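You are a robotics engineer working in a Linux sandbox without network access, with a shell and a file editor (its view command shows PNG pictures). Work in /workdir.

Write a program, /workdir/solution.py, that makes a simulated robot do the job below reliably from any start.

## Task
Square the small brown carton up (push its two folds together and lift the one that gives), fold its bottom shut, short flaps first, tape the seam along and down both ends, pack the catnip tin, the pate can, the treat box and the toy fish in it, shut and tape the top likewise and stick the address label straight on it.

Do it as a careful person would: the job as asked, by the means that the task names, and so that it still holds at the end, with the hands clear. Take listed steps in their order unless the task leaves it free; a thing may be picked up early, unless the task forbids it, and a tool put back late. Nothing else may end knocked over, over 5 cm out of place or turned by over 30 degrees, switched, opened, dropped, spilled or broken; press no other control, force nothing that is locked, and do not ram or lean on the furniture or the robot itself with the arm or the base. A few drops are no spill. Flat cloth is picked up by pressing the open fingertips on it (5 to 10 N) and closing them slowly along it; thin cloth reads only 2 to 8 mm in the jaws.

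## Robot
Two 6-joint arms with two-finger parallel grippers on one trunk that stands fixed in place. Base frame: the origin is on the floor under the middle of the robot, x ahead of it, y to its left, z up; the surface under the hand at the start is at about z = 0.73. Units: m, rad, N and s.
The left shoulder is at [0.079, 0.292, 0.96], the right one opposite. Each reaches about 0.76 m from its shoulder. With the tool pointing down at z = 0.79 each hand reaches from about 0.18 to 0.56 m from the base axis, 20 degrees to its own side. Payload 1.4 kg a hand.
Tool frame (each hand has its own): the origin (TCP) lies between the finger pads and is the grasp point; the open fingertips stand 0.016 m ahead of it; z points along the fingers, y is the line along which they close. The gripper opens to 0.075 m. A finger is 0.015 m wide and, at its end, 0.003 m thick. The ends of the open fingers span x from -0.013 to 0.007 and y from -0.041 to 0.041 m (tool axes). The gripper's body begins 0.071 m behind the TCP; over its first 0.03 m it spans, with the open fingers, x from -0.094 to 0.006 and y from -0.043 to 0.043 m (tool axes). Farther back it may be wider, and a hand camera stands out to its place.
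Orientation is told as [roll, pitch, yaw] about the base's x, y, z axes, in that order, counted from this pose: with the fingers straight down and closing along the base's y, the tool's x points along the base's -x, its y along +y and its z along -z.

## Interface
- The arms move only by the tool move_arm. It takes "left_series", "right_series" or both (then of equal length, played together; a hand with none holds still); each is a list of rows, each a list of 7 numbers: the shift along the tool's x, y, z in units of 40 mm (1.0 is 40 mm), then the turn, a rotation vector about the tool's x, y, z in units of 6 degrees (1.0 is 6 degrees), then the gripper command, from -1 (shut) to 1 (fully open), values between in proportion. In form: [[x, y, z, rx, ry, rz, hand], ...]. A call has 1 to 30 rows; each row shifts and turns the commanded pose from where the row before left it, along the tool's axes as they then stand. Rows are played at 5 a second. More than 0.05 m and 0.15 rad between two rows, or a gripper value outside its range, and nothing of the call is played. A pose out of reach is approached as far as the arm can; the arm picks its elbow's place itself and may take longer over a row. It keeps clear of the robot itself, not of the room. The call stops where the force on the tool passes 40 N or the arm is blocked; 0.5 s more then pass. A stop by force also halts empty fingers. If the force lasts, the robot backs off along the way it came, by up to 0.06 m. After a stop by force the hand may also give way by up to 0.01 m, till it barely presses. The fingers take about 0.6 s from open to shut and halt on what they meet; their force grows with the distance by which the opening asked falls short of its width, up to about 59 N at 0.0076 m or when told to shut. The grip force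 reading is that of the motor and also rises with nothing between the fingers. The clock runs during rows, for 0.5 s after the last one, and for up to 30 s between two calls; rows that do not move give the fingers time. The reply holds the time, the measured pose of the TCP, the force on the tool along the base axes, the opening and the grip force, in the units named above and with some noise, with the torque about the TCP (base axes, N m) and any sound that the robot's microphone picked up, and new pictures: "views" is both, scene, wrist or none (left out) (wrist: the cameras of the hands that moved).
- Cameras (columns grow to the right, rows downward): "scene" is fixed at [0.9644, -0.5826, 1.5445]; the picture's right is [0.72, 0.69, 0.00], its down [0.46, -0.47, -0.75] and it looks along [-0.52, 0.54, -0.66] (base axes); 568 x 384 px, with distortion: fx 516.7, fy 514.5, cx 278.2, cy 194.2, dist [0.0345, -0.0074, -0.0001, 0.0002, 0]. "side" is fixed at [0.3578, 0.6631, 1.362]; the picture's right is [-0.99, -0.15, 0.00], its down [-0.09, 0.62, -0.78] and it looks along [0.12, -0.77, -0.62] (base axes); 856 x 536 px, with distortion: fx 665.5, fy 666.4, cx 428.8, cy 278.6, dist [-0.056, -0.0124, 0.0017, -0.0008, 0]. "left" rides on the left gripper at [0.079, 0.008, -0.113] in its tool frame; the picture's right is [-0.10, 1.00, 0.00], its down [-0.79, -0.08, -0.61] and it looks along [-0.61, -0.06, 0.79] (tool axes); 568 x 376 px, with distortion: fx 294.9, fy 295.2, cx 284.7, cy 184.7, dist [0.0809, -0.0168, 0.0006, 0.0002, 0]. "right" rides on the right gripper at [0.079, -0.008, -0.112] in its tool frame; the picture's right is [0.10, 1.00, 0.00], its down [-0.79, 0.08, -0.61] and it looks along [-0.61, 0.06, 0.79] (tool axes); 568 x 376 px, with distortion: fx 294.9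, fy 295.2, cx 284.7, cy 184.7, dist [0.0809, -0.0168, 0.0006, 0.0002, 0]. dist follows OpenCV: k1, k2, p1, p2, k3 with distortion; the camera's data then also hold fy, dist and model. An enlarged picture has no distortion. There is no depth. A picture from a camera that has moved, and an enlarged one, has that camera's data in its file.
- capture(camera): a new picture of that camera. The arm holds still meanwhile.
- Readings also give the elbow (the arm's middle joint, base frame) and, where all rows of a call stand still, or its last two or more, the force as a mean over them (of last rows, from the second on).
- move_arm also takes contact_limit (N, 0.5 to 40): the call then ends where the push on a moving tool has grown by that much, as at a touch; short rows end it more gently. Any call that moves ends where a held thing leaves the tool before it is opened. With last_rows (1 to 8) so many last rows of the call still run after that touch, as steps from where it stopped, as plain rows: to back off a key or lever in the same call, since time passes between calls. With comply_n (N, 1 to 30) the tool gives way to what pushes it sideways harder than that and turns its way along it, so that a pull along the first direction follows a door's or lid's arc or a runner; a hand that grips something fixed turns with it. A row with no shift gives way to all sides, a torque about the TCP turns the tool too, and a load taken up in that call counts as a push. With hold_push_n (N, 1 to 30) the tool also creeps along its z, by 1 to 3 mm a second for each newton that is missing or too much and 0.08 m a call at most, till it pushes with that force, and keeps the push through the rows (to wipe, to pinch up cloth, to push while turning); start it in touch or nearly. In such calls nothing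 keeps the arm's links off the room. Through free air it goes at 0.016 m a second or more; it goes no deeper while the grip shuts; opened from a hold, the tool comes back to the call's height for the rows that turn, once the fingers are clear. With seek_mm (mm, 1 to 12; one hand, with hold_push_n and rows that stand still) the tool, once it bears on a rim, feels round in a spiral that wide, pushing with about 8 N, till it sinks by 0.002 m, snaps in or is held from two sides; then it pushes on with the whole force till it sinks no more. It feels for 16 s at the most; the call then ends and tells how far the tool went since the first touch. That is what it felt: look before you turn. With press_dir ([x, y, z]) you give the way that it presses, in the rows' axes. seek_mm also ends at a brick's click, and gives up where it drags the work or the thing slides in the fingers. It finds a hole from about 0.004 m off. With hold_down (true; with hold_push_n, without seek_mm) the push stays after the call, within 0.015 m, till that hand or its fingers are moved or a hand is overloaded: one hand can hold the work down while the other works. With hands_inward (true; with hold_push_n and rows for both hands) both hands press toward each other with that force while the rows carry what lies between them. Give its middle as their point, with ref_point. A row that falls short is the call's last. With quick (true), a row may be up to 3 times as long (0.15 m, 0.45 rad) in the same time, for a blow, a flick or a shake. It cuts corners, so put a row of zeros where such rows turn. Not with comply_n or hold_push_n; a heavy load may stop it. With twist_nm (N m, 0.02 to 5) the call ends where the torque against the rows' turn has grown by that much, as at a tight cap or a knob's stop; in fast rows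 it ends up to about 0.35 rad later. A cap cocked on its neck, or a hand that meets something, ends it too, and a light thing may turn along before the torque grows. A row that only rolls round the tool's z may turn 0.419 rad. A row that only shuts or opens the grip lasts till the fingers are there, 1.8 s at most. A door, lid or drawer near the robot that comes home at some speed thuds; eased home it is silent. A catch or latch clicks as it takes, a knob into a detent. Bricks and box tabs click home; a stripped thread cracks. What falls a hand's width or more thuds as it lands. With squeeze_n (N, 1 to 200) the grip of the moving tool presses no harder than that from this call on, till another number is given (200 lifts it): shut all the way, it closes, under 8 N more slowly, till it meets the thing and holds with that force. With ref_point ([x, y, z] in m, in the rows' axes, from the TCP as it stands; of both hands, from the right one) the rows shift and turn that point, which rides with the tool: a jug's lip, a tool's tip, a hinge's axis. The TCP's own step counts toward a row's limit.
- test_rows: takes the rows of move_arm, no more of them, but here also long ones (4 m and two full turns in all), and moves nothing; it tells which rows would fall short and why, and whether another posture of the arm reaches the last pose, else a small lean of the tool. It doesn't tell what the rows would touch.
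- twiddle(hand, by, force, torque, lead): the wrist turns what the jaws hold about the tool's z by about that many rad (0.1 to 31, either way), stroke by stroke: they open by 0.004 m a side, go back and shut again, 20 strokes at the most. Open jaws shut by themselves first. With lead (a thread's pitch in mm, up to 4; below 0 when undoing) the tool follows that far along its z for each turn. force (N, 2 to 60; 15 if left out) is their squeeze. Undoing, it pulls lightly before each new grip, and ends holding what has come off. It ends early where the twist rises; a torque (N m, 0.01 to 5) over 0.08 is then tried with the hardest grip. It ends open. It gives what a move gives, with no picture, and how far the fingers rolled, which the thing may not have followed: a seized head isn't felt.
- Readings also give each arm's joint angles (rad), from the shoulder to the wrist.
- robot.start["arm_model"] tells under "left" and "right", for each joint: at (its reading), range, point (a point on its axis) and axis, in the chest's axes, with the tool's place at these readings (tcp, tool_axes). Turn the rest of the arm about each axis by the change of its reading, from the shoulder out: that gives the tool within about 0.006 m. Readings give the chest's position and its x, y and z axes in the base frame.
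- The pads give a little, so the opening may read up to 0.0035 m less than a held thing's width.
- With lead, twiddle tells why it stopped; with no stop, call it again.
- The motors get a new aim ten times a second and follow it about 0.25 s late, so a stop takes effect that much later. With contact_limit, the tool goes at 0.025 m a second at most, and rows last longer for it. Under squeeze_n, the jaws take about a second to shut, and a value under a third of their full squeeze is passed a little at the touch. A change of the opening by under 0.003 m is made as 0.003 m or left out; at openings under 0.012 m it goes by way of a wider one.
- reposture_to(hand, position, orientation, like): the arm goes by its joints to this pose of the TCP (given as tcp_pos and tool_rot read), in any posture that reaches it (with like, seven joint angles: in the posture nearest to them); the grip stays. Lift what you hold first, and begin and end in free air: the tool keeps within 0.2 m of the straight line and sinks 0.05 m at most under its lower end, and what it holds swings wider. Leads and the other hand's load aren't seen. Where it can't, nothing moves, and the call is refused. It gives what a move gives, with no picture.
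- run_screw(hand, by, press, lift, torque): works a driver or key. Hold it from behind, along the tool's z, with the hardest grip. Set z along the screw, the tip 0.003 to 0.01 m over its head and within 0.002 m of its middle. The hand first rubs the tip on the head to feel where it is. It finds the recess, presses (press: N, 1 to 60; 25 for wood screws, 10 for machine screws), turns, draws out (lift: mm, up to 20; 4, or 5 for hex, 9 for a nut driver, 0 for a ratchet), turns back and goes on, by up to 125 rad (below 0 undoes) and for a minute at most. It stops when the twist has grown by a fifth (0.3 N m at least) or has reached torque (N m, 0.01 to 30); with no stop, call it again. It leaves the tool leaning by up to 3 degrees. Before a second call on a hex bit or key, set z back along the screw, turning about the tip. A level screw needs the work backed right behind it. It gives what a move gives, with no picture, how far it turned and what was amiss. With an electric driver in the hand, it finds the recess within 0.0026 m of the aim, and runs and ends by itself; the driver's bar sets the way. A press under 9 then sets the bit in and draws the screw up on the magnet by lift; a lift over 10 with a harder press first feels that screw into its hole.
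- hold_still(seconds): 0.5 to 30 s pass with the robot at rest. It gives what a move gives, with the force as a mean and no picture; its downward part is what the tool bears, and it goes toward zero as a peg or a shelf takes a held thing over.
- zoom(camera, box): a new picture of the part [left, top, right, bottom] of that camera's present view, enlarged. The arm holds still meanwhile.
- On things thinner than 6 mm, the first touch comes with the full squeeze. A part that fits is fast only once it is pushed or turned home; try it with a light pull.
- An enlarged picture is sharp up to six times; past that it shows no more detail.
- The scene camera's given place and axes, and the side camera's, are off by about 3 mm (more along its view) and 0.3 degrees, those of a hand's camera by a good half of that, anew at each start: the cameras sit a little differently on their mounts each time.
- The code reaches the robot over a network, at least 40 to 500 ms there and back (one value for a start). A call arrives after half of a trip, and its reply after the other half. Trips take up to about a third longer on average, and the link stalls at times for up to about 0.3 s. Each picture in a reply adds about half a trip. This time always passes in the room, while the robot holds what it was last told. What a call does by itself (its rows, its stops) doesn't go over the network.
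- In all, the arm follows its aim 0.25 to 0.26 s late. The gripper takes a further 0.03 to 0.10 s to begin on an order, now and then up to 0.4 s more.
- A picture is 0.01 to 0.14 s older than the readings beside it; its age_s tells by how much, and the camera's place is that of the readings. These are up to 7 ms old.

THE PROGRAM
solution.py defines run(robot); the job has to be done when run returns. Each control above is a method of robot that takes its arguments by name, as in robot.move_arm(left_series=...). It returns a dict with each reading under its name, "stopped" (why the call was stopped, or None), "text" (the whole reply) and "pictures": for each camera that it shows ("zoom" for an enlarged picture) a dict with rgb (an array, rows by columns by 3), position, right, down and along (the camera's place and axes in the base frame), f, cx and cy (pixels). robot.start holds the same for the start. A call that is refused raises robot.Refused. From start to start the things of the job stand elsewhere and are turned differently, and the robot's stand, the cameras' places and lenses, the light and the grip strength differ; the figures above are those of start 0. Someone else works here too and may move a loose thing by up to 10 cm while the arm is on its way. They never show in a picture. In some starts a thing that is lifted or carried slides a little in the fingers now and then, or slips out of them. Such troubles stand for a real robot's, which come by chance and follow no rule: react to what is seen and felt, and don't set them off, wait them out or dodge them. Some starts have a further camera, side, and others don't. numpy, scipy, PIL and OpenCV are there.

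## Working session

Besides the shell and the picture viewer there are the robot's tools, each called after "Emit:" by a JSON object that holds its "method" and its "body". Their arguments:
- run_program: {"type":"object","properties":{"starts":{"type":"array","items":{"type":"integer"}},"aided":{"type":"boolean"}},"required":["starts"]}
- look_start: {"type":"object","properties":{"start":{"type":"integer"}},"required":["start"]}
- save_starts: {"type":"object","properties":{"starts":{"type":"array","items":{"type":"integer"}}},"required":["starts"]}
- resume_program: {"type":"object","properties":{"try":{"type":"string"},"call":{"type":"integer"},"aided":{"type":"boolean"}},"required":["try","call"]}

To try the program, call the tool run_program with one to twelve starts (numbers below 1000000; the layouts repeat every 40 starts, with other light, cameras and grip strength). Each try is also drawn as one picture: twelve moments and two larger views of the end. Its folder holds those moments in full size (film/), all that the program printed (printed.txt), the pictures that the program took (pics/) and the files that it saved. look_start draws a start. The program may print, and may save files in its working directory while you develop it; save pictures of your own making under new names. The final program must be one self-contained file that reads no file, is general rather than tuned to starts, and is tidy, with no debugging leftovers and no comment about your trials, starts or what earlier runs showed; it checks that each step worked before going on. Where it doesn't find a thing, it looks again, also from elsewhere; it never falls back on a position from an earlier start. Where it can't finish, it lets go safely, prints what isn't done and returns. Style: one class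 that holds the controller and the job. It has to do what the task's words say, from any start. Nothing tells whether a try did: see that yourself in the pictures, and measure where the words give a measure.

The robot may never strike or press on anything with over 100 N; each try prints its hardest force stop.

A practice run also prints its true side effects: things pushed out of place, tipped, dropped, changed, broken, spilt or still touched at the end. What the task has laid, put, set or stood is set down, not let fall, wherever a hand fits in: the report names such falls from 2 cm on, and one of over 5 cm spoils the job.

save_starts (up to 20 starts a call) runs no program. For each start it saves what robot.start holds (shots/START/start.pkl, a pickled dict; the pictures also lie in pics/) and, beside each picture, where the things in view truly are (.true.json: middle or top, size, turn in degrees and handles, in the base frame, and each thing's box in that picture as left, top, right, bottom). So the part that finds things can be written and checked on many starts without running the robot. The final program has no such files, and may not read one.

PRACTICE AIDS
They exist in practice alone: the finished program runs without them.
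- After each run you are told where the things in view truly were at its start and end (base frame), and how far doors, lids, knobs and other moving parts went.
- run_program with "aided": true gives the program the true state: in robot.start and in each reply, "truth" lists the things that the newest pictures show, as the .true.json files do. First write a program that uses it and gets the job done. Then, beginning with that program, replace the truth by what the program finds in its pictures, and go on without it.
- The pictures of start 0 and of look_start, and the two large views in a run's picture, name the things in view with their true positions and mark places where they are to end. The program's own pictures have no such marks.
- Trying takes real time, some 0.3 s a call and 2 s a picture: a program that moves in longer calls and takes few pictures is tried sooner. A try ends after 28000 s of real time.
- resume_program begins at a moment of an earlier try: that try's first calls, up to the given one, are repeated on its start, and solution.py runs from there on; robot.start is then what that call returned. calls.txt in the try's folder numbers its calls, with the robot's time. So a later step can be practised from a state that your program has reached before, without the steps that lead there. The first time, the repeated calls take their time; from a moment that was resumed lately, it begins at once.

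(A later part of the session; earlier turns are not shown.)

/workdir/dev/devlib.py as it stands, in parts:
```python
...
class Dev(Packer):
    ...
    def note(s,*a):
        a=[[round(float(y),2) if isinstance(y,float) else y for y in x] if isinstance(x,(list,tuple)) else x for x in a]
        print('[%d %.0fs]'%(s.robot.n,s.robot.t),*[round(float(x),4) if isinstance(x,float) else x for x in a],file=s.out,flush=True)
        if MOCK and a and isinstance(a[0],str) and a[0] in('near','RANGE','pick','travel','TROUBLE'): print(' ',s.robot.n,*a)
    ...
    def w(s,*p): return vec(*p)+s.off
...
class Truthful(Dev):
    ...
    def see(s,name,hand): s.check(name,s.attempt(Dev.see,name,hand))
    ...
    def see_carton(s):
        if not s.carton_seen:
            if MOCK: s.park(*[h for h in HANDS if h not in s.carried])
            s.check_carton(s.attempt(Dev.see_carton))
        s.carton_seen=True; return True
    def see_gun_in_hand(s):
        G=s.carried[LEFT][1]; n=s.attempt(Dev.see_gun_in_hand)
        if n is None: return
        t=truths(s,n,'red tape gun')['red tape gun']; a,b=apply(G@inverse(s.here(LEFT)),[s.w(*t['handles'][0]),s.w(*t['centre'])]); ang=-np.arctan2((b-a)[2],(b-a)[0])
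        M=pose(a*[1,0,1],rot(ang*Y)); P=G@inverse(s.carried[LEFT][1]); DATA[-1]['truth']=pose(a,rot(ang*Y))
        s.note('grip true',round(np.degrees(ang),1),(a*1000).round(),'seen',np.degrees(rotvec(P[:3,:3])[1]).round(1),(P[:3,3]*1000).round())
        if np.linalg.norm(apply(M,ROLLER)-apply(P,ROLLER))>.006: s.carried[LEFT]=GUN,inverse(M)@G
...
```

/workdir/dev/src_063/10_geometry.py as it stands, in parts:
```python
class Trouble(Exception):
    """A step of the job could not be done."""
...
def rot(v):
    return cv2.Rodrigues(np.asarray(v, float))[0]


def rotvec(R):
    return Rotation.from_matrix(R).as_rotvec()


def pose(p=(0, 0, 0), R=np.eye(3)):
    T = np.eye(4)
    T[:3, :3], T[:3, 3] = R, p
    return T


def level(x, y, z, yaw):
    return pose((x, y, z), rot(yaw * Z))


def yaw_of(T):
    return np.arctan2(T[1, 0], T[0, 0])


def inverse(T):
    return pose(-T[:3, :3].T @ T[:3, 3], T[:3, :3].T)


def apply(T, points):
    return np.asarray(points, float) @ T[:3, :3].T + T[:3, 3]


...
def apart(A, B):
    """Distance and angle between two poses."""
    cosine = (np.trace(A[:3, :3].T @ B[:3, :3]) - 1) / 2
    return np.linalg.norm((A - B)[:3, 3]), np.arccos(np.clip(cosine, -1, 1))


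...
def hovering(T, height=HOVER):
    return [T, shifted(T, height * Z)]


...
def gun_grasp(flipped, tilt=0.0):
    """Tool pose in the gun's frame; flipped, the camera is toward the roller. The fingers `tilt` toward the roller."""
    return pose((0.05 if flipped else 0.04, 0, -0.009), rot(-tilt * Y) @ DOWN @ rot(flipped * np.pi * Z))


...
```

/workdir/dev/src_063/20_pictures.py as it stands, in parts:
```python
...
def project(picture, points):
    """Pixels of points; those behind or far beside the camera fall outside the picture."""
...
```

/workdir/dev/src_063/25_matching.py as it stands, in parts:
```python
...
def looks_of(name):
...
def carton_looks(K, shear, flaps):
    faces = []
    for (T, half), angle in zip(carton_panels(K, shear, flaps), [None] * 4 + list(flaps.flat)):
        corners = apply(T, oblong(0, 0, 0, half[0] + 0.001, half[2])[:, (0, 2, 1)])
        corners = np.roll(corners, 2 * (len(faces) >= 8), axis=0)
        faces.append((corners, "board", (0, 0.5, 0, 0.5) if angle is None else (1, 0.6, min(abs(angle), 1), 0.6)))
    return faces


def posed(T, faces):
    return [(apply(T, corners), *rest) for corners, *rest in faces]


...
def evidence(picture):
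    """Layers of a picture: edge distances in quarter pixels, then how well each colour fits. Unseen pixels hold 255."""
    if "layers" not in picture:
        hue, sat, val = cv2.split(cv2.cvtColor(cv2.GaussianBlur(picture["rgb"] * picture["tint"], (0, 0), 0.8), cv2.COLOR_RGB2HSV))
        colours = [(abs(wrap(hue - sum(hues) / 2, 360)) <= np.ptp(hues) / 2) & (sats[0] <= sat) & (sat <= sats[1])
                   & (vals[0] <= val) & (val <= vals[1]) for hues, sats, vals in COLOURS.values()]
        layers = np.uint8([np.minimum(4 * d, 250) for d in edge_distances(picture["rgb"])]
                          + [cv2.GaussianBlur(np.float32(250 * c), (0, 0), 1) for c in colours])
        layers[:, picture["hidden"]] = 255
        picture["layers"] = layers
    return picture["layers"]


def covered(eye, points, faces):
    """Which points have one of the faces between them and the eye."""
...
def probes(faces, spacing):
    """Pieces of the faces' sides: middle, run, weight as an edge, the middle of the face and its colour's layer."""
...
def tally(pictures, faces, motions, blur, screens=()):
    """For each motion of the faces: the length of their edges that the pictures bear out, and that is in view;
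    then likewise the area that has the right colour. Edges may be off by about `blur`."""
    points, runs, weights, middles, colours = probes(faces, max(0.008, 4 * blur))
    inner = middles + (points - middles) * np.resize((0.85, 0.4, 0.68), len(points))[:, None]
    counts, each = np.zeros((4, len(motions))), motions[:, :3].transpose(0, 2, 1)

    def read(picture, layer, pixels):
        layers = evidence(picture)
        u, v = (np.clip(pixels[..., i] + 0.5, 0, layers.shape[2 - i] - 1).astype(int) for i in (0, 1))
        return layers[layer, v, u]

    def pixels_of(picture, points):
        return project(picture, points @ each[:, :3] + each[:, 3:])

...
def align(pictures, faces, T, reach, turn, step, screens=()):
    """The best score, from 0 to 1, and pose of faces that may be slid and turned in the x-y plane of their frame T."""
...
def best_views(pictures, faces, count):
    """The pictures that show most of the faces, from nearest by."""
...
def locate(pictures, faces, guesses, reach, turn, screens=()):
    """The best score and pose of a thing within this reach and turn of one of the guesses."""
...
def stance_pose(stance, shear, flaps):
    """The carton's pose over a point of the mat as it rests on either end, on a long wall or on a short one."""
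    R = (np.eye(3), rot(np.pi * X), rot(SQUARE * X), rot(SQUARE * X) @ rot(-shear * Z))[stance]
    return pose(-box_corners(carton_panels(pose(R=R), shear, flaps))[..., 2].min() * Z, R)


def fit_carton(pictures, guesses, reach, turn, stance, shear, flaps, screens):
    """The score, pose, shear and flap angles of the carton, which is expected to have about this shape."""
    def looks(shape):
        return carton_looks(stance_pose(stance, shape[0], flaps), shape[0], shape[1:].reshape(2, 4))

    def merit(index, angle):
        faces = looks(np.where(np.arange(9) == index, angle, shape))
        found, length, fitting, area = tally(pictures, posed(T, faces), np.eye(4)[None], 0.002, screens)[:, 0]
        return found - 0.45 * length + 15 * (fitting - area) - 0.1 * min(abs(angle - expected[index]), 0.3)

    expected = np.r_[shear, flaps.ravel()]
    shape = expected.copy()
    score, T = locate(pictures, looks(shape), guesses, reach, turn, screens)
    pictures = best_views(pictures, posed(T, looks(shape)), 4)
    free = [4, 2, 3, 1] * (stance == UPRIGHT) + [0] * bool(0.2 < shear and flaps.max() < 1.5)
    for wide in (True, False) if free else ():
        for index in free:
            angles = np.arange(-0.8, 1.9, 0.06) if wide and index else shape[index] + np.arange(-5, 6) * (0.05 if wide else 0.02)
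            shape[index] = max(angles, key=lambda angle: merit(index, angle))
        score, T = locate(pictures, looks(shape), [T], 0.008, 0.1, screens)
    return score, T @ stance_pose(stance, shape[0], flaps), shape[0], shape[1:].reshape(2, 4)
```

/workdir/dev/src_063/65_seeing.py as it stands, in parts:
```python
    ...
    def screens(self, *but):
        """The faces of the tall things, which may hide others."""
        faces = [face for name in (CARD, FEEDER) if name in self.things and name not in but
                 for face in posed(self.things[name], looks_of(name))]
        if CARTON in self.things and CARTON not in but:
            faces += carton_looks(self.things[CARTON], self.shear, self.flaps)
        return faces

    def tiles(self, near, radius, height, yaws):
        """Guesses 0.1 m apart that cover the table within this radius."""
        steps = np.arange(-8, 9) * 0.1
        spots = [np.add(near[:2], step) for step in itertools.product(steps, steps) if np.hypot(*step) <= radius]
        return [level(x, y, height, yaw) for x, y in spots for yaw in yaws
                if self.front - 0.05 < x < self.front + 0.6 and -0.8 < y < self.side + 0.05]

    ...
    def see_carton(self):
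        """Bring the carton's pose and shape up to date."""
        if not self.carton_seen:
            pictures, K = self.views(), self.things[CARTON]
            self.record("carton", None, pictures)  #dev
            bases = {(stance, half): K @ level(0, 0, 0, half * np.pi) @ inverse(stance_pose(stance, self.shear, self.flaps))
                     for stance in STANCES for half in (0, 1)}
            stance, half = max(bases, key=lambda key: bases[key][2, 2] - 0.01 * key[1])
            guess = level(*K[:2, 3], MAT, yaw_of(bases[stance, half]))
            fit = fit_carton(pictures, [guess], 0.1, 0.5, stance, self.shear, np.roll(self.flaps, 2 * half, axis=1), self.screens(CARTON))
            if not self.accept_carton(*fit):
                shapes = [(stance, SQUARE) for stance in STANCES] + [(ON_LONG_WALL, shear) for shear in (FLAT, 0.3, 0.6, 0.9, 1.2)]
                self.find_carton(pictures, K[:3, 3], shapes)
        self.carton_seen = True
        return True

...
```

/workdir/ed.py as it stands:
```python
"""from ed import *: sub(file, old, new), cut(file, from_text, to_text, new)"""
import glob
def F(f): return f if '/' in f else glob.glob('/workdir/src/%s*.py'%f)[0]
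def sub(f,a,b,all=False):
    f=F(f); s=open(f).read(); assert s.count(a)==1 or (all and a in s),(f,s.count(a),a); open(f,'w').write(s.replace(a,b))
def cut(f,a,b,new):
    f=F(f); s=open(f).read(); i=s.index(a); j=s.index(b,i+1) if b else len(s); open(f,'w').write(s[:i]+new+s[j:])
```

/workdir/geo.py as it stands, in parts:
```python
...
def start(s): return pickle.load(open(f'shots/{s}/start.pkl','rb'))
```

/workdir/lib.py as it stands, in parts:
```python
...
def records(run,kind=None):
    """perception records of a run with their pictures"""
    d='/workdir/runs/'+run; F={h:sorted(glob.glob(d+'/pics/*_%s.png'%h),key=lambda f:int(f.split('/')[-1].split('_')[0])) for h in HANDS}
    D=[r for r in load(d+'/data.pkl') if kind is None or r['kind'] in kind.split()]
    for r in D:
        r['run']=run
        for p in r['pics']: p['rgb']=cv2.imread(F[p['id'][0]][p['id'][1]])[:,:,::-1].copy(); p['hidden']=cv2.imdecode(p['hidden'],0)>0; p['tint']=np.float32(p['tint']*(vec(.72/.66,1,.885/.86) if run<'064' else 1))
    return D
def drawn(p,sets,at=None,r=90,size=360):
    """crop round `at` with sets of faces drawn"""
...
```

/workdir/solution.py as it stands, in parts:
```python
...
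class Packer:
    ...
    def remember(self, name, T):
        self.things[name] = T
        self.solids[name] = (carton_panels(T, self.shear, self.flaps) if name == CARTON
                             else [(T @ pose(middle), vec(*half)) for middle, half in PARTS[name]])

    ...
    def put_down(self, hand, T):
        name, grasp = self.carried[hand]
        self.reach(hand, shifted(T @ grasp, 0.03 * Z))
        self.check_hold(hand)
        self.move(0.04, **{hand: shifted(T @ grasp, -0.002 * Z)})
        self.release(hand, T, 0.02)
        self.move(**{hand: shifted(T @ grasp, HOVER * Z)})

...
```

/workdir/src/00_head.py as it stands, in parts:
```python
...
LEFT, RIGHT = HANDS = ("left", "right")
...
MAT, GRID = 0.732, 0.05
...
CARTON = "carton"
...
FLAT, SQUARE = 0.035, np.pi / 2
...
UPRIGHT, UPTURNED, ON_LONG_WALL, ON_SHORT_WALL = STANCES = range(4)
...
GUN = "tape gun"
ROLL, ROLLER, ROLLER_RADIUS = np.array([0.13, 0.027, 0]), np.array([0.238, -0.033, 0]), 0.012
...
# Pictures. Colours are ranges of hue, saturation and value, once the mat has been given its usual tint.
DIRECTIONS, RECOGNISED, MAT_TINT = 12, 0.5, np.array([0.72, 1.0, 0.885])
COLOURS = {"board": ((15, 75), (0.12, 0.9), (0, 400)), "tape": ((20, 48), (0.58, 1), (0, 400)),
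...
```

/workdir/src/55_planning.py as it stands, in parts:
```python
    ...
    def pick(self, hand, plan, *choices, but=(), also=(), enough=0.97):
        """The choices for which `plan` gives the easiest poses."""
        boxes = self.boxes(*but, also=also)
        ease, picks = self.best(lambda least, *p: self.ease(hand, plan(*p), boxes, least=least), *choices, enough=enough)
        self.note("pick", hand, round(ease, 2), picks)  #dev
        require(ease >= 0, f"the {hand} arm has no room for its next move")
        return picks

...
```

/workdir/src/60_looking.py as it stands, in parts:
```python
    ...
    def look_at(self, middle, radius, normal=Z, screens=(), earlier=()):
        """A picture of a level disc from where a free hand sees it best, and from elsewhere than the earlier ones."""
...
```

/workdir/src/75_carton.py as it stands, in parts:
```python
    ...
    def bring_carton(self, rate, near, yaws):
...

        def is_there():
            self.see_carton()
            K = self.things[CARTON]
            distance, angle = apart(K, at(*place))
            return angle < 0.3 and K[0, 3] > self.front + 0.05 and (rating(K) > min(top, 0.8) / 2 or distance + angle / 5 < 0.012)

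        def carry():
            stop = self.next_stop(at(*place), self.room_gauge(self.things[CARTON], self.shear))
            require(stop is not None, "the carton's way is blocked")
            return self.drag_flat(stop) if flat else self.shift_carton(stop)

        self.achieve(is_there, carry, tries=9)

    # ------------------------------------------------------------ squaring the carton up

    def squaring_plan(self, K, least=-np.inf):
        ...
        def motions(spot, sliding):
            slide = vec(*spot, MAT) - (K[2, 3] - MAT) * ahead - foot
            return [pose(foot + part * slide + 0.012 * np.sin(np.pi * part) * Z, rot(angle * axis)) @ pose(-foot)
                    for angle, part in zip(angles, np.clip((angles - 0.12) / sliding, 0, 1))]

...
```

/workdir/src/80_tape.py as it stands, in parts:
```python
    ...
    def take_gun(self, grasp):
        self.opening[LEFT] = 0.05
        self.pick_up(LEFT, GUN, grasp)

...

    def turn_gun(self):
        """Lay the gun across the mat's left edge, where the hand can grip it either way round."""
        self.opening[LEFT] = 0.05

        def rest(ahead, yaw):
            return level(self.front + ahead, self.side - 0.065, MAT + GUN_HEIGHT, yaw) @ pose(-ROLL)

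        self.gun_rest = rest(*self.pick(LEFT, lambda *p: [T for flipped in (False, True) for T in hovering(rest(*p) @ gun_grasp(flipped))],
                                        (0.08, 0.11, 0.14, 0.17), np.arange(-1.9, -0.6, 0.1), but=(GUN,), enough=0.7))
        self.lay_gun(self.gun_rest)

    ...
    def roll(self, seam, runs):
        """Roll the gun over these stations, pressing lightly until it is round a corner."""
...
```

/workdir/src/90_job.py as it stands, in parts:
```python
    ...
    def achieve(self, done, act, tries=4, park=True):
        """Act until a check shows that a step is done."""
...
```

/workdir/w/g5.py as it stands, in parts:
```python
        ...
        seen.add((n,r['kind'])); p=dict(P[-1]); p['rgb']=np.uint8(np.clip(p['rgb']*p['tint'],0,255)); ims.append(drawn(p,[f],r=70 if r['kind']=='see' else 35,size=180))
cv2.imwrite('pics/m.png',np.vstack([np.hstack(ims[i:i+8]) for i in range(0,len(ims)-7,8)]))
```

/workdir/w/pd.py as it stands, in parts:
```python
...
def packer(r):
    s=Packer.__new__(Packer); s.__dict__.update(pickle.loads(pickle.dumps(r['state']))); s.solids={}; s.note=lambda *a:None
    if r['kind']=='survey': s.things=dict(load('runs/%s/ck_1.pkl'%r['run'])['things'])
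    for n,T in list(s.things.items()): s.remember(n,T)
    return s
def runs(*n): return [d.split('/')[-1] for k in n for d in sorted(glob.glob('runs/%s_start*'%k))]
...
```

```bash
cd /workdir && cat r; sed -i "s/cut('00','COLOURS = {','\\\\n\\\\nclass Trouble',/cut('00','COLOURS = {','',/" /tmp/e.py && ./r /tmp/e.py 2>&1 | tail -3; export OMP_NUM_THREADS=1 OPENBLAS_NUM_THREADS=1; time ./r w/g6.py 063 "survey see find" 2>&1 | tail -20
```

```text
#!/bin/sh
cd /workdir; PYTHONPATH=/workdir:$PYTHONPATH exec python3 "$@"
find tin 2 true 0.56(22@60 v0.4) 0.74(26@57 v1.0) med 0.65 | false 0.38(26@57) 0.22(22@57) | err 1 1 mm 0 deg
find can 1 true 0.65(22@86 v0.7) med 0.65 | false 0.25(22@86) | err 1 1 mm 0 deg
find gun 30 true 0.42(22@285 v1.0) 0.44(22@287 v1.0) 0.55(2@231 v1.0) med 0.74 | false 0.80(1@310) 0.80(6@217) | err 1 2 mm 1 deg
find fish 2 true 0.73(8@74 v1.0) 0.73(26@101 v1.0) med 0.73 | false 0.34(26@101) 0.24(8@74) | err 1 2 mm 2 deg
find box 7 true 0.00(8@130 v0.7) 0.56(8@133 v0.9) 0.72(8@142 v0.7) med 0.77 | false 0.55(8@142) 0.51(8@93) | err 1 26 mm 21 deg
see tin 10 true 0.67(6@58 v1.0) 0.68(22@62 v1.0) 0.71(2@57 v1.0) med 0.73 | false 0.38(2@57) 0.37(26@46) | err 2 3 mm 0 deg
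see can 9 true 0.64(1@59 v1.0) 0.67(22@89 v1.0) 0.68(22@74 v1.0) med 0.71 | false 0.38(22@74) 0.36(15@88) | err 2 2 mm 0 deg
see gun 15 true 0.55(6@215 v0.6) 0.55(2@227 v0.4) 0.56(15@287 v0.4) med 0.64 | false 0.63(8@276) 0.56(2@209) | err 1 4 mm 1 deg
see fish 7 true 0.51(26@99 v1.0) 0.52(8@71 v1.0) 0.60(6@71 v1.0) med 0.63 | false 0.30(10@47) 0.28(22@103) | err 2 5 mm 3 deg
see box 12 true 0.38(10@104 v0.4) 0.59(6@85 v0.8) 0.62(8@107 v0.4) med 0.67 | false 0.55(8@128) 0.53(22@119) | err 2 20 mm 3 deg
survey tin 8 true 0.69(1@42 v1.0) 0.70(6@42 v1.0) 0.71(15@42 v1.0) med 0.72 | false 0.35(15@42) 0.34(22@42) | err 1 1 mm 0 deg
survey feeder 8 true 0.74(10@42 v1.0) 0.74(22@42 v1.0) 0.75(8@42 v1.0) med 0.76 | false 0.60(26@42) 0.59(10@42) | err 1 2 mm 1 deg
survey can 8 true 0.66(1@42 v1.0) 0.67(26@42 v1.0) 0.68(22@42 v1.0) med 0.70 | false 0.37(15@42) 0.35(6@42) | err 1 1 mm 0 deg
survey gun 4 true 0.76(1@42 v1.0) 0.79(8@42 v1.0) 0.79(2@42 v1.0) med 0.79 | false 0.73(8@42) 0.70(22@42) | err 2 2 mm 1 deg
survey fish 8 true 0.69(22@42 v1.0) 0.70(2@42 v1.0) 0.72(15@42 v1.0) med 0.73 | false 0.42(15@42) 0.39(10@42) | err 1 1 mm 2 deg
survey box 8 true 0.55(6@42 v1.0) 0.59(26@42 v1.0) 0.63(1@42 v1.0) med 0.67 | false 0.51(26@42) 0.49(15@42) | err 1 1 mm 2 deg
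real	2m26.986s
user	3m43.491s
sys	0m3.195s
```

```bash
cd /workdir && cat > w/show.py <<'EOF'
"""show.py RUN start@call ...: pictures of a record with truth (green) and prior (magenta)"""
from w.pd import *
import sys
ims=[]
for a in sys.argv[2:]:
    st,n=a.split('@'); r=[r for r in records('%s_start%s'%(sys.argv[1],st)) if r['n']==int(n)][0]; s=packer(r); name=r['arg'] if isinstance(r['arg'],str) else CARTON
    T=r.get('truth',{}).get(name) if r['kind']!='grip' else None
    f=[] if T is None else carton_looks(*T) if name==CARTON else posed(T,looks_of(name))
    for p in r['pics'][-2 if name==CARTON else -1:]:
        im=np.uint8(np.clip(p['rgb']*p['tint'],0,255))[:,:,::-1].copy()
        if f:
            P=probes(f,.008)[0]
            for uv in project(p,P[~covered(p['pose'][:3,3],P,f)]): cv2.circle(im,tuple(np.clip(uv,-9,999).round().astype(int)),0,(255,0,255),-1)
        cv2.putText(im,a,(5,20),0,.7,(255,255,0),2); ims.append(cv2.resize(im,(454,300),interpolation=cv2.INTER_AREA))
C=4 if len(ims)>6 or len(ims)==4 else min(3,len(ims)); ims+=[0*ims[0]]*(-len(ims)%C)
cv2.imwrite('pics/m.png',np.vstack([np.hstack(ims[i:i+C]) for i in range(0,len(ims),C)]))
EOF
./r w/show.py 063 8@130 8@128 10@104 22@285 8@276 2@227 2>&1 | tail -3
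```

```text
(no output)
```

View /workdir/pics/m.png

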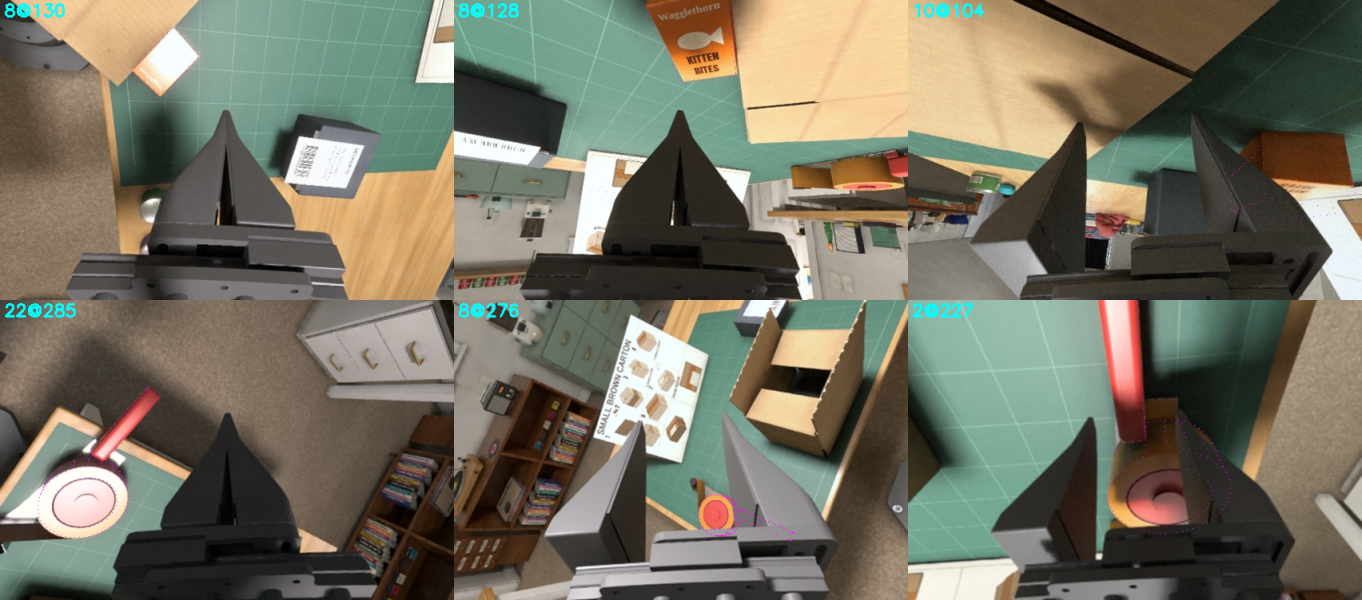

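```bash
cd /workdir && cat > /tmp/e.py <<'EOF'
from ed import *
sub('00','"orange": ((12, 45), (0.52, 1), 0)','"orange": ((12, 30), (0.5, 1), 0)')
sub('25','''        layers = np.uint8([np''','''        glare = picture["rgb"].max(2) > 248
        layers = np.uint8([np''')
sub('25','np.float32(250 * c)','np.float32(np.maximum(250 * c, 110 * glare))')
cut('80','''        def is_there():''','''    def turn_gun''','''        def is_there():
            distance, angle = apart(self.things[GUN] @ pose(ROLL), T @ pose(ROLL))
            return distance < 0.015 and angle < 0.12

        def plan(tilt):
            return [*hovering(self.things[GUN] @ gun_grasp(False, tilt)), *hovering(T @ gun_grasp(False, tilt))]

        def carry():
            self.take_gun(gun_grasp(False, *self.pick(LEFT, plan, (0, 0.15, 0.3, 0.45, -0.12), but=(GUN,), enough=0.4)))
            self.put_down(LEFT, T)
            self.see(GUN, LEFT)

        self.achieve(is_there, carry, park=False)

''')
EOF
./r /tmp/e.py 2>&1 | tail -3; export OMP_NUM_THREADS=1 OPENBLAS_NUM_THREADS=1; time ./r w/g6.py 063 "survey see find" box gun tin 2>&1 | tail -20
cat > w/g7.py <<'EOF'
from w.pd import *
ims=[]
for run in runs(*__import__('sys').argv[1:]):
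  for r in records(run,'grip'):
    G=r['state']['carried'][LEFT][1]; pads=pose(G[:3,3],rot(SQUARE*X)); f=posed(inverse(pads),looks_of(GUN))
    sc,T=locate(r['pics'],f,[r['arg']],.006,.3); P=G@inverse(pads@inverse(T)@r['here'][LEFT]); M=r.get('truth',P)
    print(run,r['n'],round(sc,2),'seen',np.degrees(rotvec(P[:3,:3])).round(1),(apply(P,ROLLER)*1000).round(),'true',np.degrees(rotvec(M[:3,:3])).round(1),(apply(M,ROLLER)*1000).round())
    ims.append(drawn(r['pics'][0],[posed(T,f)],at=r['here'][LEFT][:3,3],r=200,size=400))
cv2.imwrite('pics/m.png',np.hstack(ims[:4]))
EOF
./r w/g7.py 063 2>&1 | tail
```

```text
find tin 2 true 0.56(22@60 v0.4) 0.74(26@57 v1.0) med 0.65 | false 0.38(26@57) 0.22(22@57) | err 1 1 mm 0 deg
find gun 30 true 0.49(22@285 v1.0) 0.50(22@287 v1.0) 0.60(2@260 v0.9) med 0.75 | false 0.80(1@310) 0.80(6@217) | err 1 2 mm 1 deg
find box 7 true 0.57(8@130 v0.7) 0.65(8@133 v0.9) 0.71(8@142 v0.7) med 0.76 | false 0.55(8@142) 0.53(8@101) | err 1 2 mm 1 deg
see tin 10 true 0.67(6@58 v1.0) 0.68(22@62 v1.0) 0.71(2@57 v1.0) med 0.73 | false 0.38(2@57) 0.37(26@46) | err 2 3 mm 0 deg
see gun 15 true 0.56(15@287 v0.4) 0.57(2@227 v0.4) 0.59(6@215 v0.6) med 0.64 | false 0.63(8@276) 0.56(2@209) | err 1 3 mm 1 deg
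see box 12 true 0.41(10@104 v0.4) 0.59(6@85 v0.8) 0.60(8@107 v0.4) med 0.69 | false 0.54(8@128) 0.53(22@119) | err 2 21 mm 4 deg
survey tin 8 true 0.69(1@42 v1.0) 0.70(6@42 v1.0) 0.71(15@42 v1.0) med 0.72 | false 0.36(26@42) 0.35(15@42) | err 1 1 mm 0 deg
survey gun 4 true 0.76(1@42 v1.0) 0.79(8@42 v1.0) 0.80(2@42 v1.0) med 0.79 | false 0.73(8@42) 0.71(22@42) | err 2 2 mm 1 deg
survey box 8 true 0.56(6@42 v1.0) 0.63(10@42 v1.0) 0.67(22@42 v1.0) med 0.69 | false 0.40(22@42) 0.40(15@42) | err 1 1 mm 1 deg
063_start1 323 0.56 seen [0.  5.3 0. ] [238. -33. -16.] true [0. 3. 0.] [237. -30.  -9.]
063_start8 418 0.63 seen [-0. -0. -0.] [238. -33.  -1.] true [0.  0.5 0. ] [237. -34.  -2.]
063_start8 478 0.62 seen [ 0.  -1.7 -0. ] [237. -33.   3.] true [0.  0.3 0. ] [236. -33.  -2.]
real	1m37.141s
user	2m22.726s
sys	0m1.661s
```

View /workdir/pics/m.png

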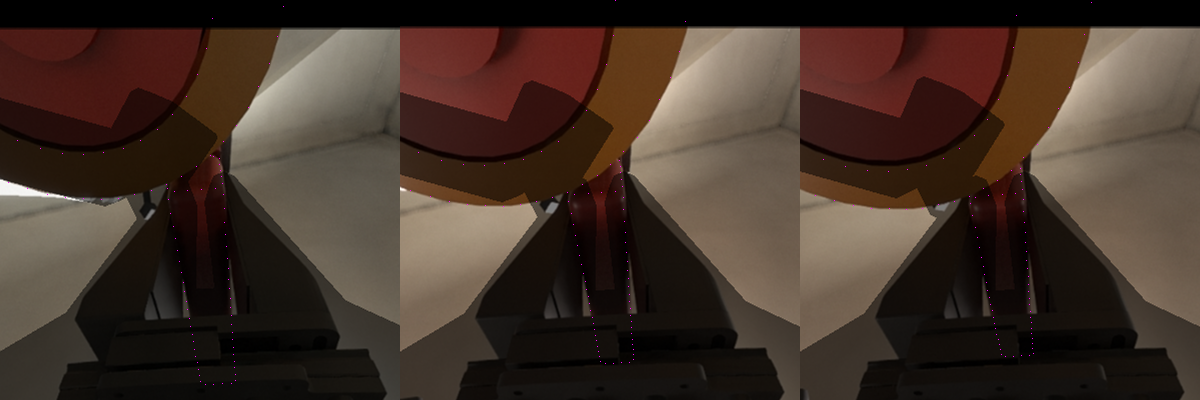

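```bash
cd /workdir && cat > w/g8.py <<'EOF'
"""carton fits against the truth"""
from w.pd import *
import sys,time,multiprocessing as mp
def one(run):
    out=[]
    for r in records(run,'carton'):
        if CARTON not in r.get('truth',{}) or ONLY and run[9:]+'@%d'%r['n'] not in ONLY: continue
        s=packer(r); s.carton_seen=False; s.views=lambda:r['pics']; log=[]; s.note=lambda *a:log.append(a[1]); s.record=lambda *a:None
        def no(*a,**k): raise Trouble('look')
        s.look_at=no; t=time.time(); K,th,F=r['truth'][CARTON]; P0=s.things[CARTON]; s0=s.shear
        try: s.see_carton()
        except Trouble: pass
        P=s.things[CARTON]
        if np.trace(K[:3,:2].T@P[:3,:2])<0: K,F=K@level(0,0,0,np.pi),np.roll(F,2,axis=1)
        d,a=apart(K,P); out.append((run[9:]+'@%d'%r['n'],log,d*1000,*np.degrees([a,s.shear-th,abs(F-s.flaps)[0].max()*(K[2,2]>.5)]),time.time()-t,'up %.0f shear %.0f (prior %.0f, %.0f mm %.0f deg) true %s seen %s'%(K[2,2],np.degrees(th),np.degrees(s0),*np.multiply(apart(K,P0),(1000,57.3)),np.degrees(F[0]).round(),np.degrees(s.flaps[0]).round())))
    return out
ONLY=sys.argv[2:]
with mp.Pool(2) as P: O=sum(P.map(one,runs(*sys.argv[1].split()),1),[])
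A=np.array([(o[1][-1],*o[2:7]) for o in O]); print(len(O),'score,mm,deg,shear,flap,s: med',np.median(abs(A),0).round(2),'p90',np.percentile(abs(A),90,axis=0).round(1))
for o in O:
    if ONLY or o[1][-1]<.6 or len(o[1])>1 or o[2]>6 or o[3]>3 or abs(o[4])>5 or o[5]>8: print(o[0],*o[1],'%.0fmm %.0fdeg shear %.0f flap %.0f %.0fs'%o[2:7],re.sub(r' +',' ',o[7].replace('.','')))
EOF
export OMP_NUM_THREADS=1 OPENBLAS_NUM_THREADS=1; time ./r w/g8.py 063 2>&1 | tail -40
```

```text
95 score,mm,deg,shear,flap,s: med [0.79 2.2  0.32 0.66 2.39 2.01] p90 [ 0.8 10.8  1.5  2.9  6.4  2.6]
1@110 0.56 3mm 0deg shear 0 flap 0 1s up -0 shear 2 (prior 2, 1 mm 0 deg) true [ 0 -0 0 0] seen [0 0 0 0]
1@160 0.6 11mm 0deg shear -10 flap 0 1s up -0 shear 91 (prior 80, 10 mm 4 deg) true [0 0 0 0] seen [0 0 0 0]
1@373 0.67 2mm 1deg shear 0 flap 26 2s up 1 shear 90 (prior 90, 8 mm 1 deg) true [90 97 90 98] seen [99 95 64 95]
1@435 0.13 0.73 529mm 135deg shear -2 flap 10 29s up 1 shear 92 (prior 90, 302 mm 159 deg) true [ 1 -2 -1 -9] seen [0 2 0 1]
1@451 0.12 0.59 466mm 140deg shear -75 flap 9 29s up 1 shear 92 (prior 92, 223 mm 61 deg) true [ 1 -2 -1 -11] seen [-1 -9 1 -2]
15@117 0.61 107mm 1deg shear 0 flap 0 0s up 0 shear 2 (prior 2, 55 mm 36 deg) true [0 0 0 0] seen [0 0 0 0]
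15@280 0.64 2mm 1deg shear 2 flap 10 2s up 1 shear 88 (prior 90, 2 mm 1 deg) true [ -2 98 -2 100] seen [-1 95 -5 91]
15@423 0.56 1mm 2deg shear -3 flap 2 2s up 1 shear 90 (prior 87, 4 mm 1 deg) true [-18 98 53 100] seen [-18 97 54 97]
2@146 0.73 11mm 0deg shear -9 flap 0 1s up -0 shear 89 (prior 80, 5 mm 5 deg) true [ 0 -0 -0 -0] seen [0 0 0 0]
2@349 0.55 5mm 0deg shear 3 flap 71 2s up 1 shear 87 (prior 90, 49 mm 9 deg) true [-13 96 52 98] seen [58 99 9 95]
2@432 0.56 39mm 0deg shear 0 flap 21 2s up 1 shear 87 (prior 87, 34 mm 5 deg) true [ 3 96 53 98] seen [24 99 61 96]
22@387 0.11 0.41 190mm 113deg shear 3 flap 0 25s up 0 shear 87 (prior 90, 190 mm 113 deg) true [-12 98 53 97] seen [-15 103 55 95]
22@401 0.11 0.54 656mm 167deg shear -36 flap 0 26s up 0 shear 87 (prior 87, 322 mm 149 deg) true [-9 98 53 97] seen [-12 98 53 97]
26@189 0.49 0.82 3mm 0deg shear -2 flap 0 28s up -0 shear 4 (prior 80, 109 mm 4 deg) true [-0 -0 1 0] seen [0 0 0 0]
26@260 0.53 69mm 0deg shear 36 flap 0 1s up 0 shear 44 (prior 80, 106 mm 1 deg) true [ 1 -0 3 -1] seen [0 0 0 0]
26@295 0.57 30mm 1deg shear 25 flap 0 1s up -0 shear 56 (prior 80, 37 mm 1 deg) true [ 1 0 3 -1] seen [0 0 0 0]
6@147 0.75 6mm 0deg shear -5 flap 0 1s up 0 shear 86 (prior 80, 27 mm 2 deg) true [ 0 -0 0 0] seen [0 0 0 0]
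6@206 0.79 4mm 0deg shear -1 flap 31 2s up 1 shear 89 (prior 88, 8 mm 0 deg) true [-1 98 -1 94] seen [30 97 0 94]
8@162 0.49 0.85 2mm 0deg shear 0 flap 0 26s up 0 shear 2 (prior 2, 99 mm 67 deg) true [ 0 -0 0 0] seen [0 0 0 0]
8@213 0.69 11mm 0deg shear -9 flap 0 1s up -0 shear 91 (prior 80, 11 mm 7 deg) true [ 0 -0 0 0] seen [ 0 -0 0 0]
8@232 0.73 2mm 1deg shear 6 flap 2 2s up 1 shear 76 (prior 91, 3 mm 12 deg) true [ 0 -0 -0 1] seen [2 1 2 0]
real	2m46.153s
user	4m28.875s
sys	0m4.234s
```

```bash
cd /workdir && ./r w/show.py 063 6@206 2@349 1@373 15@117 26@260 1@160 2>&1 | tail -3
```

```text
(no output)
```

View /workdir/pics/m.png

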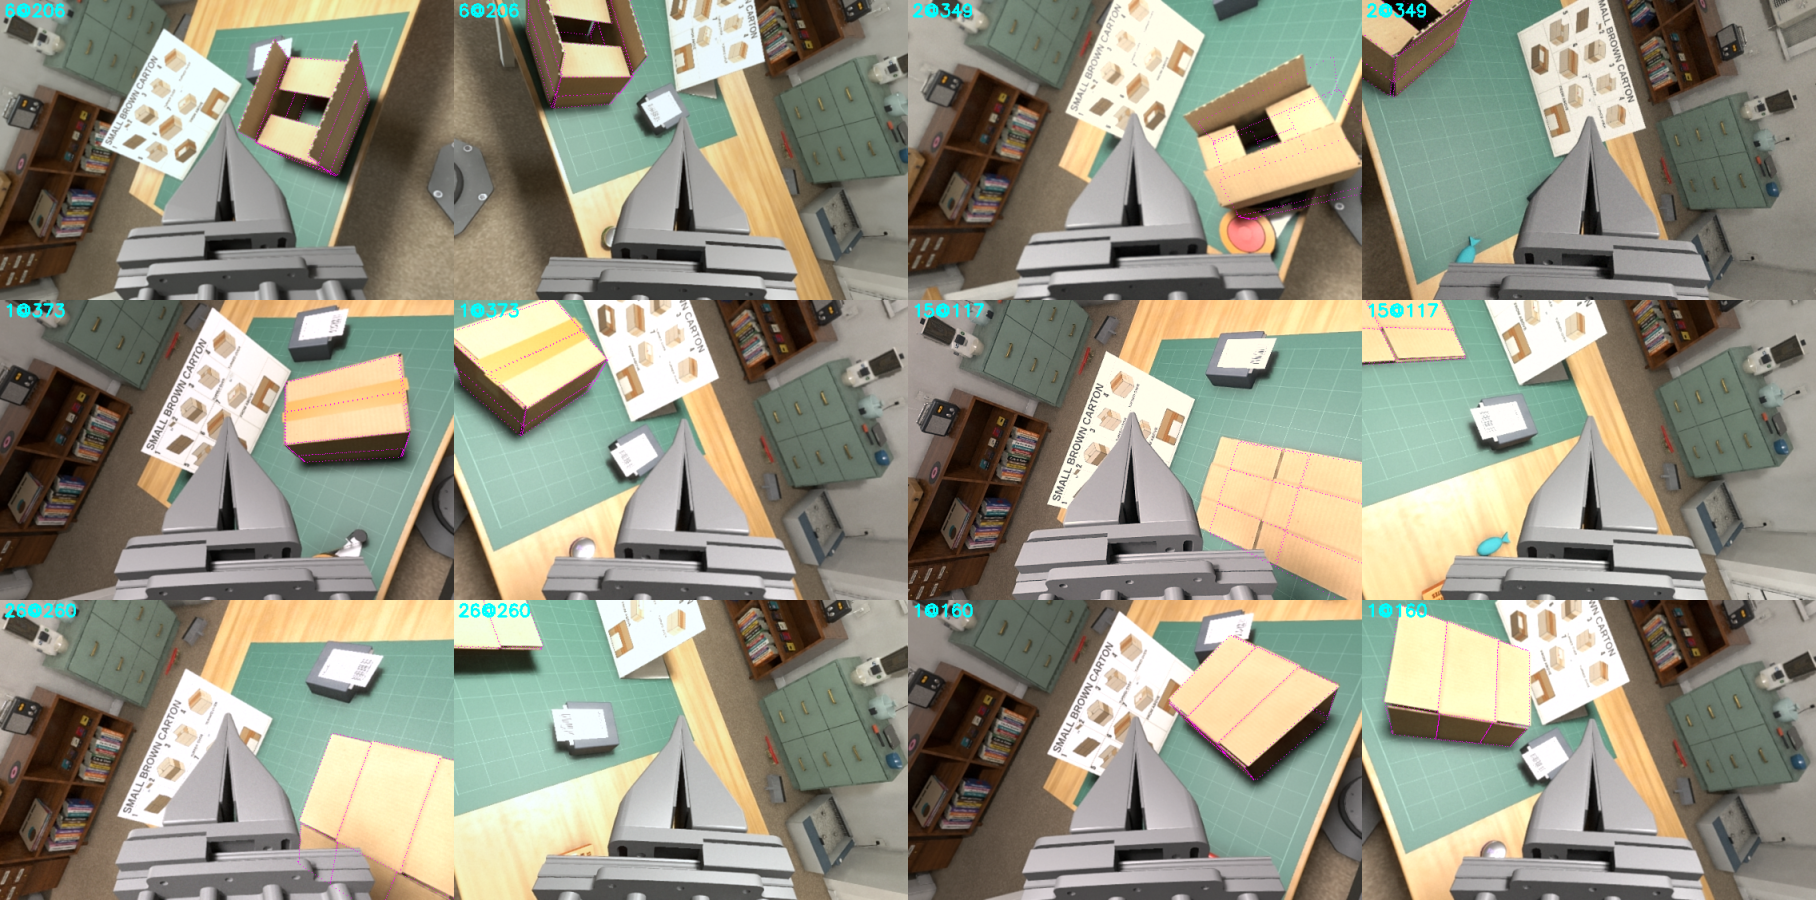

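```bash
cd /workdir && cat > /tmp/e.py <<'EOF'
from ed import *
cut('25','def fit_carton','','''def fit_carton(pictures, guesses, reach, turn, stance, shear, expected, screens):
    """The score, pose, shear and flap angles of the carton, which should have about this shear and these angles."""
    def looks(shear, flaps):
        return carton_looks(stance_pose(stance, shear, expected), shear, flaps)

    def merit(index, angle):
        faces = looks(shear, np.where(np.arange(8).reshape(2, 4) == index, angle, flaps))
        found, length, fitting, area = tally(pictures, posed(T, faces), np.eye(4)[None], 0.002, screens)[:, 0]
        return found - 0.45 * length + 15 * (fitting - area) - 0.15 * min(abs(angle - expected[0, index]), 0.4)

    flaps = expected.copy()
    _, T = locate(pictures, looks(shear, flaps), guesses, reach, turn, screens)
    pictures = best_views(pictures, posed(T, looks(shear, flaps)), 4)
    for step in (0.15, 0.05, 0.02):
        shears = shear + step * np.arange(-2, 3) if shear > 0.2 and expected.max() < 1.5 else [shear]
        _, T, shear = max(((*align(pictures, looks(angle, flaps), T, 0.16 * step, step / 2, 0.04 * step, screens), angle)
                           for angle in np.maximum(shears, FLAT)), key=lambda fit: fit[0])
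        for index in (3, 1, 2, 0) if stance == UPRIGHT and expected[0].min() < 1.5 else ():
            angles = np.arange(-0.8, 1.9, 0.06) if step > 0.02 else flaps[0, index] + step * np.arange(-5, 6)
            flaps[0, index] = max(angles, key=lambda angle: merit(index, angle))
    score, T = align(pictures, looks(shear, flaps), T, 0.002, 0.01, 0.0006, screens)
    return score, T @ stance_pose(stance, shear, expected), shear, flaps
''')
sub('25','step, screens, taken):','step, screens, taken=()):')
sub('25','''        faces.append((corners, "board", (0, 0.5, 0, 0.5) if angle is None else (1, 0.6, min(abs(angle), 1), 0.6)))''',
'''        weights = (0, 0.5, 0, 0.5) if angle is None else (angle != SQUARE, 0.6, min(abs(angle), 1), 0.6)
        faces.append((corners, "board", weights))''')
cut('65','''            if not self.accept_carton(*fit):''','''    def see_gun_in_hand''','''            if not self.accept_carton(CERTAIN, *fit):
                shapes = [(stance, SQUARE) for stance in STANCES] + [(ON_LONG_WALL, shear) for shear in (FLAT, 0.5, 1.0)]
                self.find_carton(pictures, K[:3, 3], shapes[:4] if self.flaps.max() > 1.5 else shapes)
        self.carton_seen = True
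        return True

    def find_carton(self, pictures, near, shapes):
        """Try these stances and shears all round a place, with further pictures until the fit is good."""
        guesses = self.tiles(near, 0.3, MAT, SQUARE * np.arange(4))
        for needed in np.linspace(CERTAIN, RECOGNISED, 3):
            fit = max((fit_carton(pictures, guesses, 0.05, SQUARE / 2, *shape, self.flaps, self.screens(CARTON))
                       for shape in shapes), key=lambda fit: fit[0])
            if self.accept_carton(needed, *fit):
                return
            pictures = [*pictures, self.look_at(fit[1][:3, 3] if fit[0] > 0.4 else near, 0.2, earlier=pictures)]
        raise Trouble("the carton is not recognised")

    def accept_carton(self, needed, score, K, shear, flaps):
        self.note("see carton", round(score, 2), K[:3, 3], "yaw %.0f up %.0f shear %.0f" % (np.degrees(yaw_of(K)), K[2, 2], np.degrees(shear)), np.degrees(flaps[0]).round())  #dev
        if score > needed:
            self.shear, self.flaps = shear, flaps
            self.remember(CARTON, K)
        return score > needed

''')
sub('00','''DIRECTIONS, RECOGNISED, MAT_TINT = 12, 0.5, np.array([0.72, 1.0, 0.885])''','''DIRECTIONS, MAT_TINT = 12, np.array([0.72, 1.0, 0.885])
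RECOGNISED, CERTAIN = 0.48, 0.66''')
EOF
./r /tmp/e.py 2>&1 | tail -3; export OMP_NUM_THREADS=1 OPENBLAS_NUM_THREADS=1; time ./r w/g8.py 063 2>&1 | tail -40
```

```text
95 score,mm,deg,shear,flap,s: med [0.79 2.02 0.36 0.56 2.24 2.88] p90 [ 0.8  8.4  2.2  2.6  4.5 15.4]
1@110 0.56 0.58 1mm 0deg shear 0 flap 0 29s up -0 shear 2 (prior 2, 1 mm 0 deg) true [ 0 -0 0 0] seen [0 0 0 0]
1@378 0.61 0.74 386mm 66deg shear 0 flap 0 14s up -1 shear 90 (prior 90, 0 mm 180 deg) true [ 2 0 2 -0] seen [ 2 -0 2 0]
1@435 0.13 0.72 558mm 82deg shear -2 flap 10 15s up 1 shear 92 (prior 90, 302 mm 159 deg) true [ 1 -2 -1 -9] seen [0 2 0 1]
1@451 0.11 0.6 223mm 61deg shear 0 flap 9 13s up 1 shear 92 (prior 92, 223 mm 61 deg) true [ 1 -2 -1 -11] seen [-1 -9 1 -2]
15@117 0.61 0.71 101mm 178deg shear 0 flap 0 26s up 0 shear 2 (prior 2, 55 mm 36 deg) true [0 0 0 0] seen [0 0 0 0]
15@217 0.8 11mm 0deg shear 11 flap 0 1s up -0 shear 84 (prior 80, 26 mm 0 deg) true [0 0 0 0] seen [0 0 0 0]
15@280 0.63 0.64 2mm 1deg shear 2 flap 6 16s up 1 shear 88 (prior 90, 2 mm 1 deg) true [ -2 98 -2 100] seen [-3 94 -3 94]
15@318 0.6 0.6 2mm 1deg shear -2 flap 3 18s up 1 shear 90 (prior 88, 2 mm 1 deg) true [ -2 98 -1 100] seen [-3 95 -1 99]
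15@423 0.56 0.55 4mm 1deg shear -3 flap 1 15s up 1 shear 90 (prior 87, 4 mm 1 deg) true [-18 98 53 100] seen [-18 98 53 100]
2@349 0.55 0.63 49mm 9deg shear 3 flap 63 13s up 1 shear 87 (prior 90, 49 mm 9 deg) true [-13 96 52 98] seen [50 99 50 95]
2@432 0.55 0.55 34mm 5deg shear 0 flap 8 15s up 1 shear 87 (prior 87, 34 mm 5 deg) true [ 3 96 53 98] seen [-1 99 61 96]
22@215 0.63 0.72 330mm 180deg shear 9 flap 2 30s up 1 shear 80 (prior 81, 5 mm 0 deg) true [ 1 0 -1 -0] seen [ 2 2 -1 -1]
22@387 0.13 0.4 190mm 113deg shear 3 flap 0 16s up 0 shear 87 (prior 90, 190 mm 113 deg) true [-12 98 53 97] seen [-15 103 55 95]
22@401 0.12 0.57 322mm 122deg shear 0 flap 0 14s up 0 shear 87 (prior 87, 322 mm 122 deg) true [53 97 -9 98] seen [-12 98 53 97]
26@189 0.58 0.82 3mm 0deg shear -2 flap 0 24s up -0 shear 4 (prior 80, 109 mm 4 deg) true [-0 -0 1 0] seen [0 0 0 0]
26@260 0.64 0.81 1mm 1deg shear -1 flap 0 25s up 0 shear 44 (prior 80, 106 mm 1 deg) true [ 1 -0 3 -1] seen [0 0 0 0]
6@206 0.79 4mm 0deg shear -1 flap 31 3s up 1 shear 89 (prior 88, 8 mm 0 deg) true [-1 98 -1 94] seen [30 97 -1 93]
8@162 0.49 0.85 2mm 0deg shear 0 flap 0 24s up 0 shear 2 (prior 2, 99 mm 67 deg) true [ 0 -0 0 0] seen [0 0 0 0]
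real	4m20.795s
user	7m23.923s
sys	0m7.112s
```

```bash
cd /workdir && cat > /tmp/e.py <<'EOF'
from ed import *
sub('25','''    doubt = min(radius, 0.05)
    scores = (found / (length + doubt)) ** 0.6 * (fitting / (area + doubt ** 2 / 2)) ** 0.4
''','''    scores = (found / length) ** 0.6 * (fitting / area) ** 0.4
''')
sub('25','''    counts, each = np.zeros((4, len(motions))), motions[:, :3].transpose(0, 2, 1)
''','''    doubt = 0, weights @ np.linalg.norm(runs, axis=1), 0, np.linalg.norm(np.cross(points - middles, runs), axis=1).sum() / 3
    counts, each = np.outer(doubt, [0.06] * len(motions)), motions[:, :3].transpose(0, 2, 1)
''')
sub('25','''    then likewise the area that has the right colour. Edges may be off by about `blur`."""''','''    then likewise the area that has the right colour. Edges may be off by about `blur`.

    A small part always counts as seen and wrong, so that a mere glimpse is not trusted.
    """''')
EOF
./r /tmp/e.py 2>&1 | tail -3; cat > w/g9.py <<'EOF'
"""edges and colour at the true carton pose"""
from w.pd import *
import sys
ims=[]
for a in sys.argv[2:]:
    st,n=a.split('@'); r=[r for r in records('%s_start%s'%(sys.argv[1],st),'carton') if r['n']==int(n)][0]; s=packer(r); f=carton_looks(*r['truth'][CARTON])
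    for p in r['pics']:
        c=tally([p],f,np.eye(4)[None],.002,s.screens(CARTON))[:,0]; print(a,'edge %.2f/%.2f colour %.2f'%(c[0],c[1],c[2]/c[3]))
        L=evidence(p); im=np.uint8(np.clip(p['rgb']*p['tint'],0,255))[:,:,::-1].copy(); im[L[12]<100]//=3; im[L[:12].min(0)==0]=(255,255,0)
        P,_,w,_,_=probes(f,.004); P=P[w>.2]
        for uv in project(p,P[~covered(p['pose'][:3,3],P,f)]): cv2.circle(im,tuple(np.clip(uv,-9,999).round().astype(int)),0,(255,0,255),-1)
        ims.append(im[:300,248:] if p['id'][0]==LEFT else im[:300,:320])
ims+=[0*ims[0]]*(-len(ims)%4)
cv2.imwrite('pics/m.png',np.vstack([np.hstack(ims[i:i+4]) for i in range(0,len(ims),4)]))
EOF
./r w/g9.py 063 1@110 15@318 22@215 1@378 15@217 6@206 2>&1 | tail -12
```

```text
1@110 edge 0.03/1.37 colour 0.74
1@110 edge 0.92/1.38 colour 0.91
15@318 edge 0.86/1.63 colour 0.87
15@318 edge 0.11/1.15 colour 0.75
22@215 edge 0.94/1.55 colour 0.86
22@215 edge 0.14/1.37 colour 0.64
1@378 edge 0.78/1.34 colour 0.84
1@378 edge 0.70/1.29 colour 0.85
15@217 edge 0.61/1.07 colour 0.87
15@217 edge 0.47/0.70 colour 0.83
6@206 edge 1.09/1.78 colour 0.86
6@206 edge 0.83/1.53 colour 0.86
```

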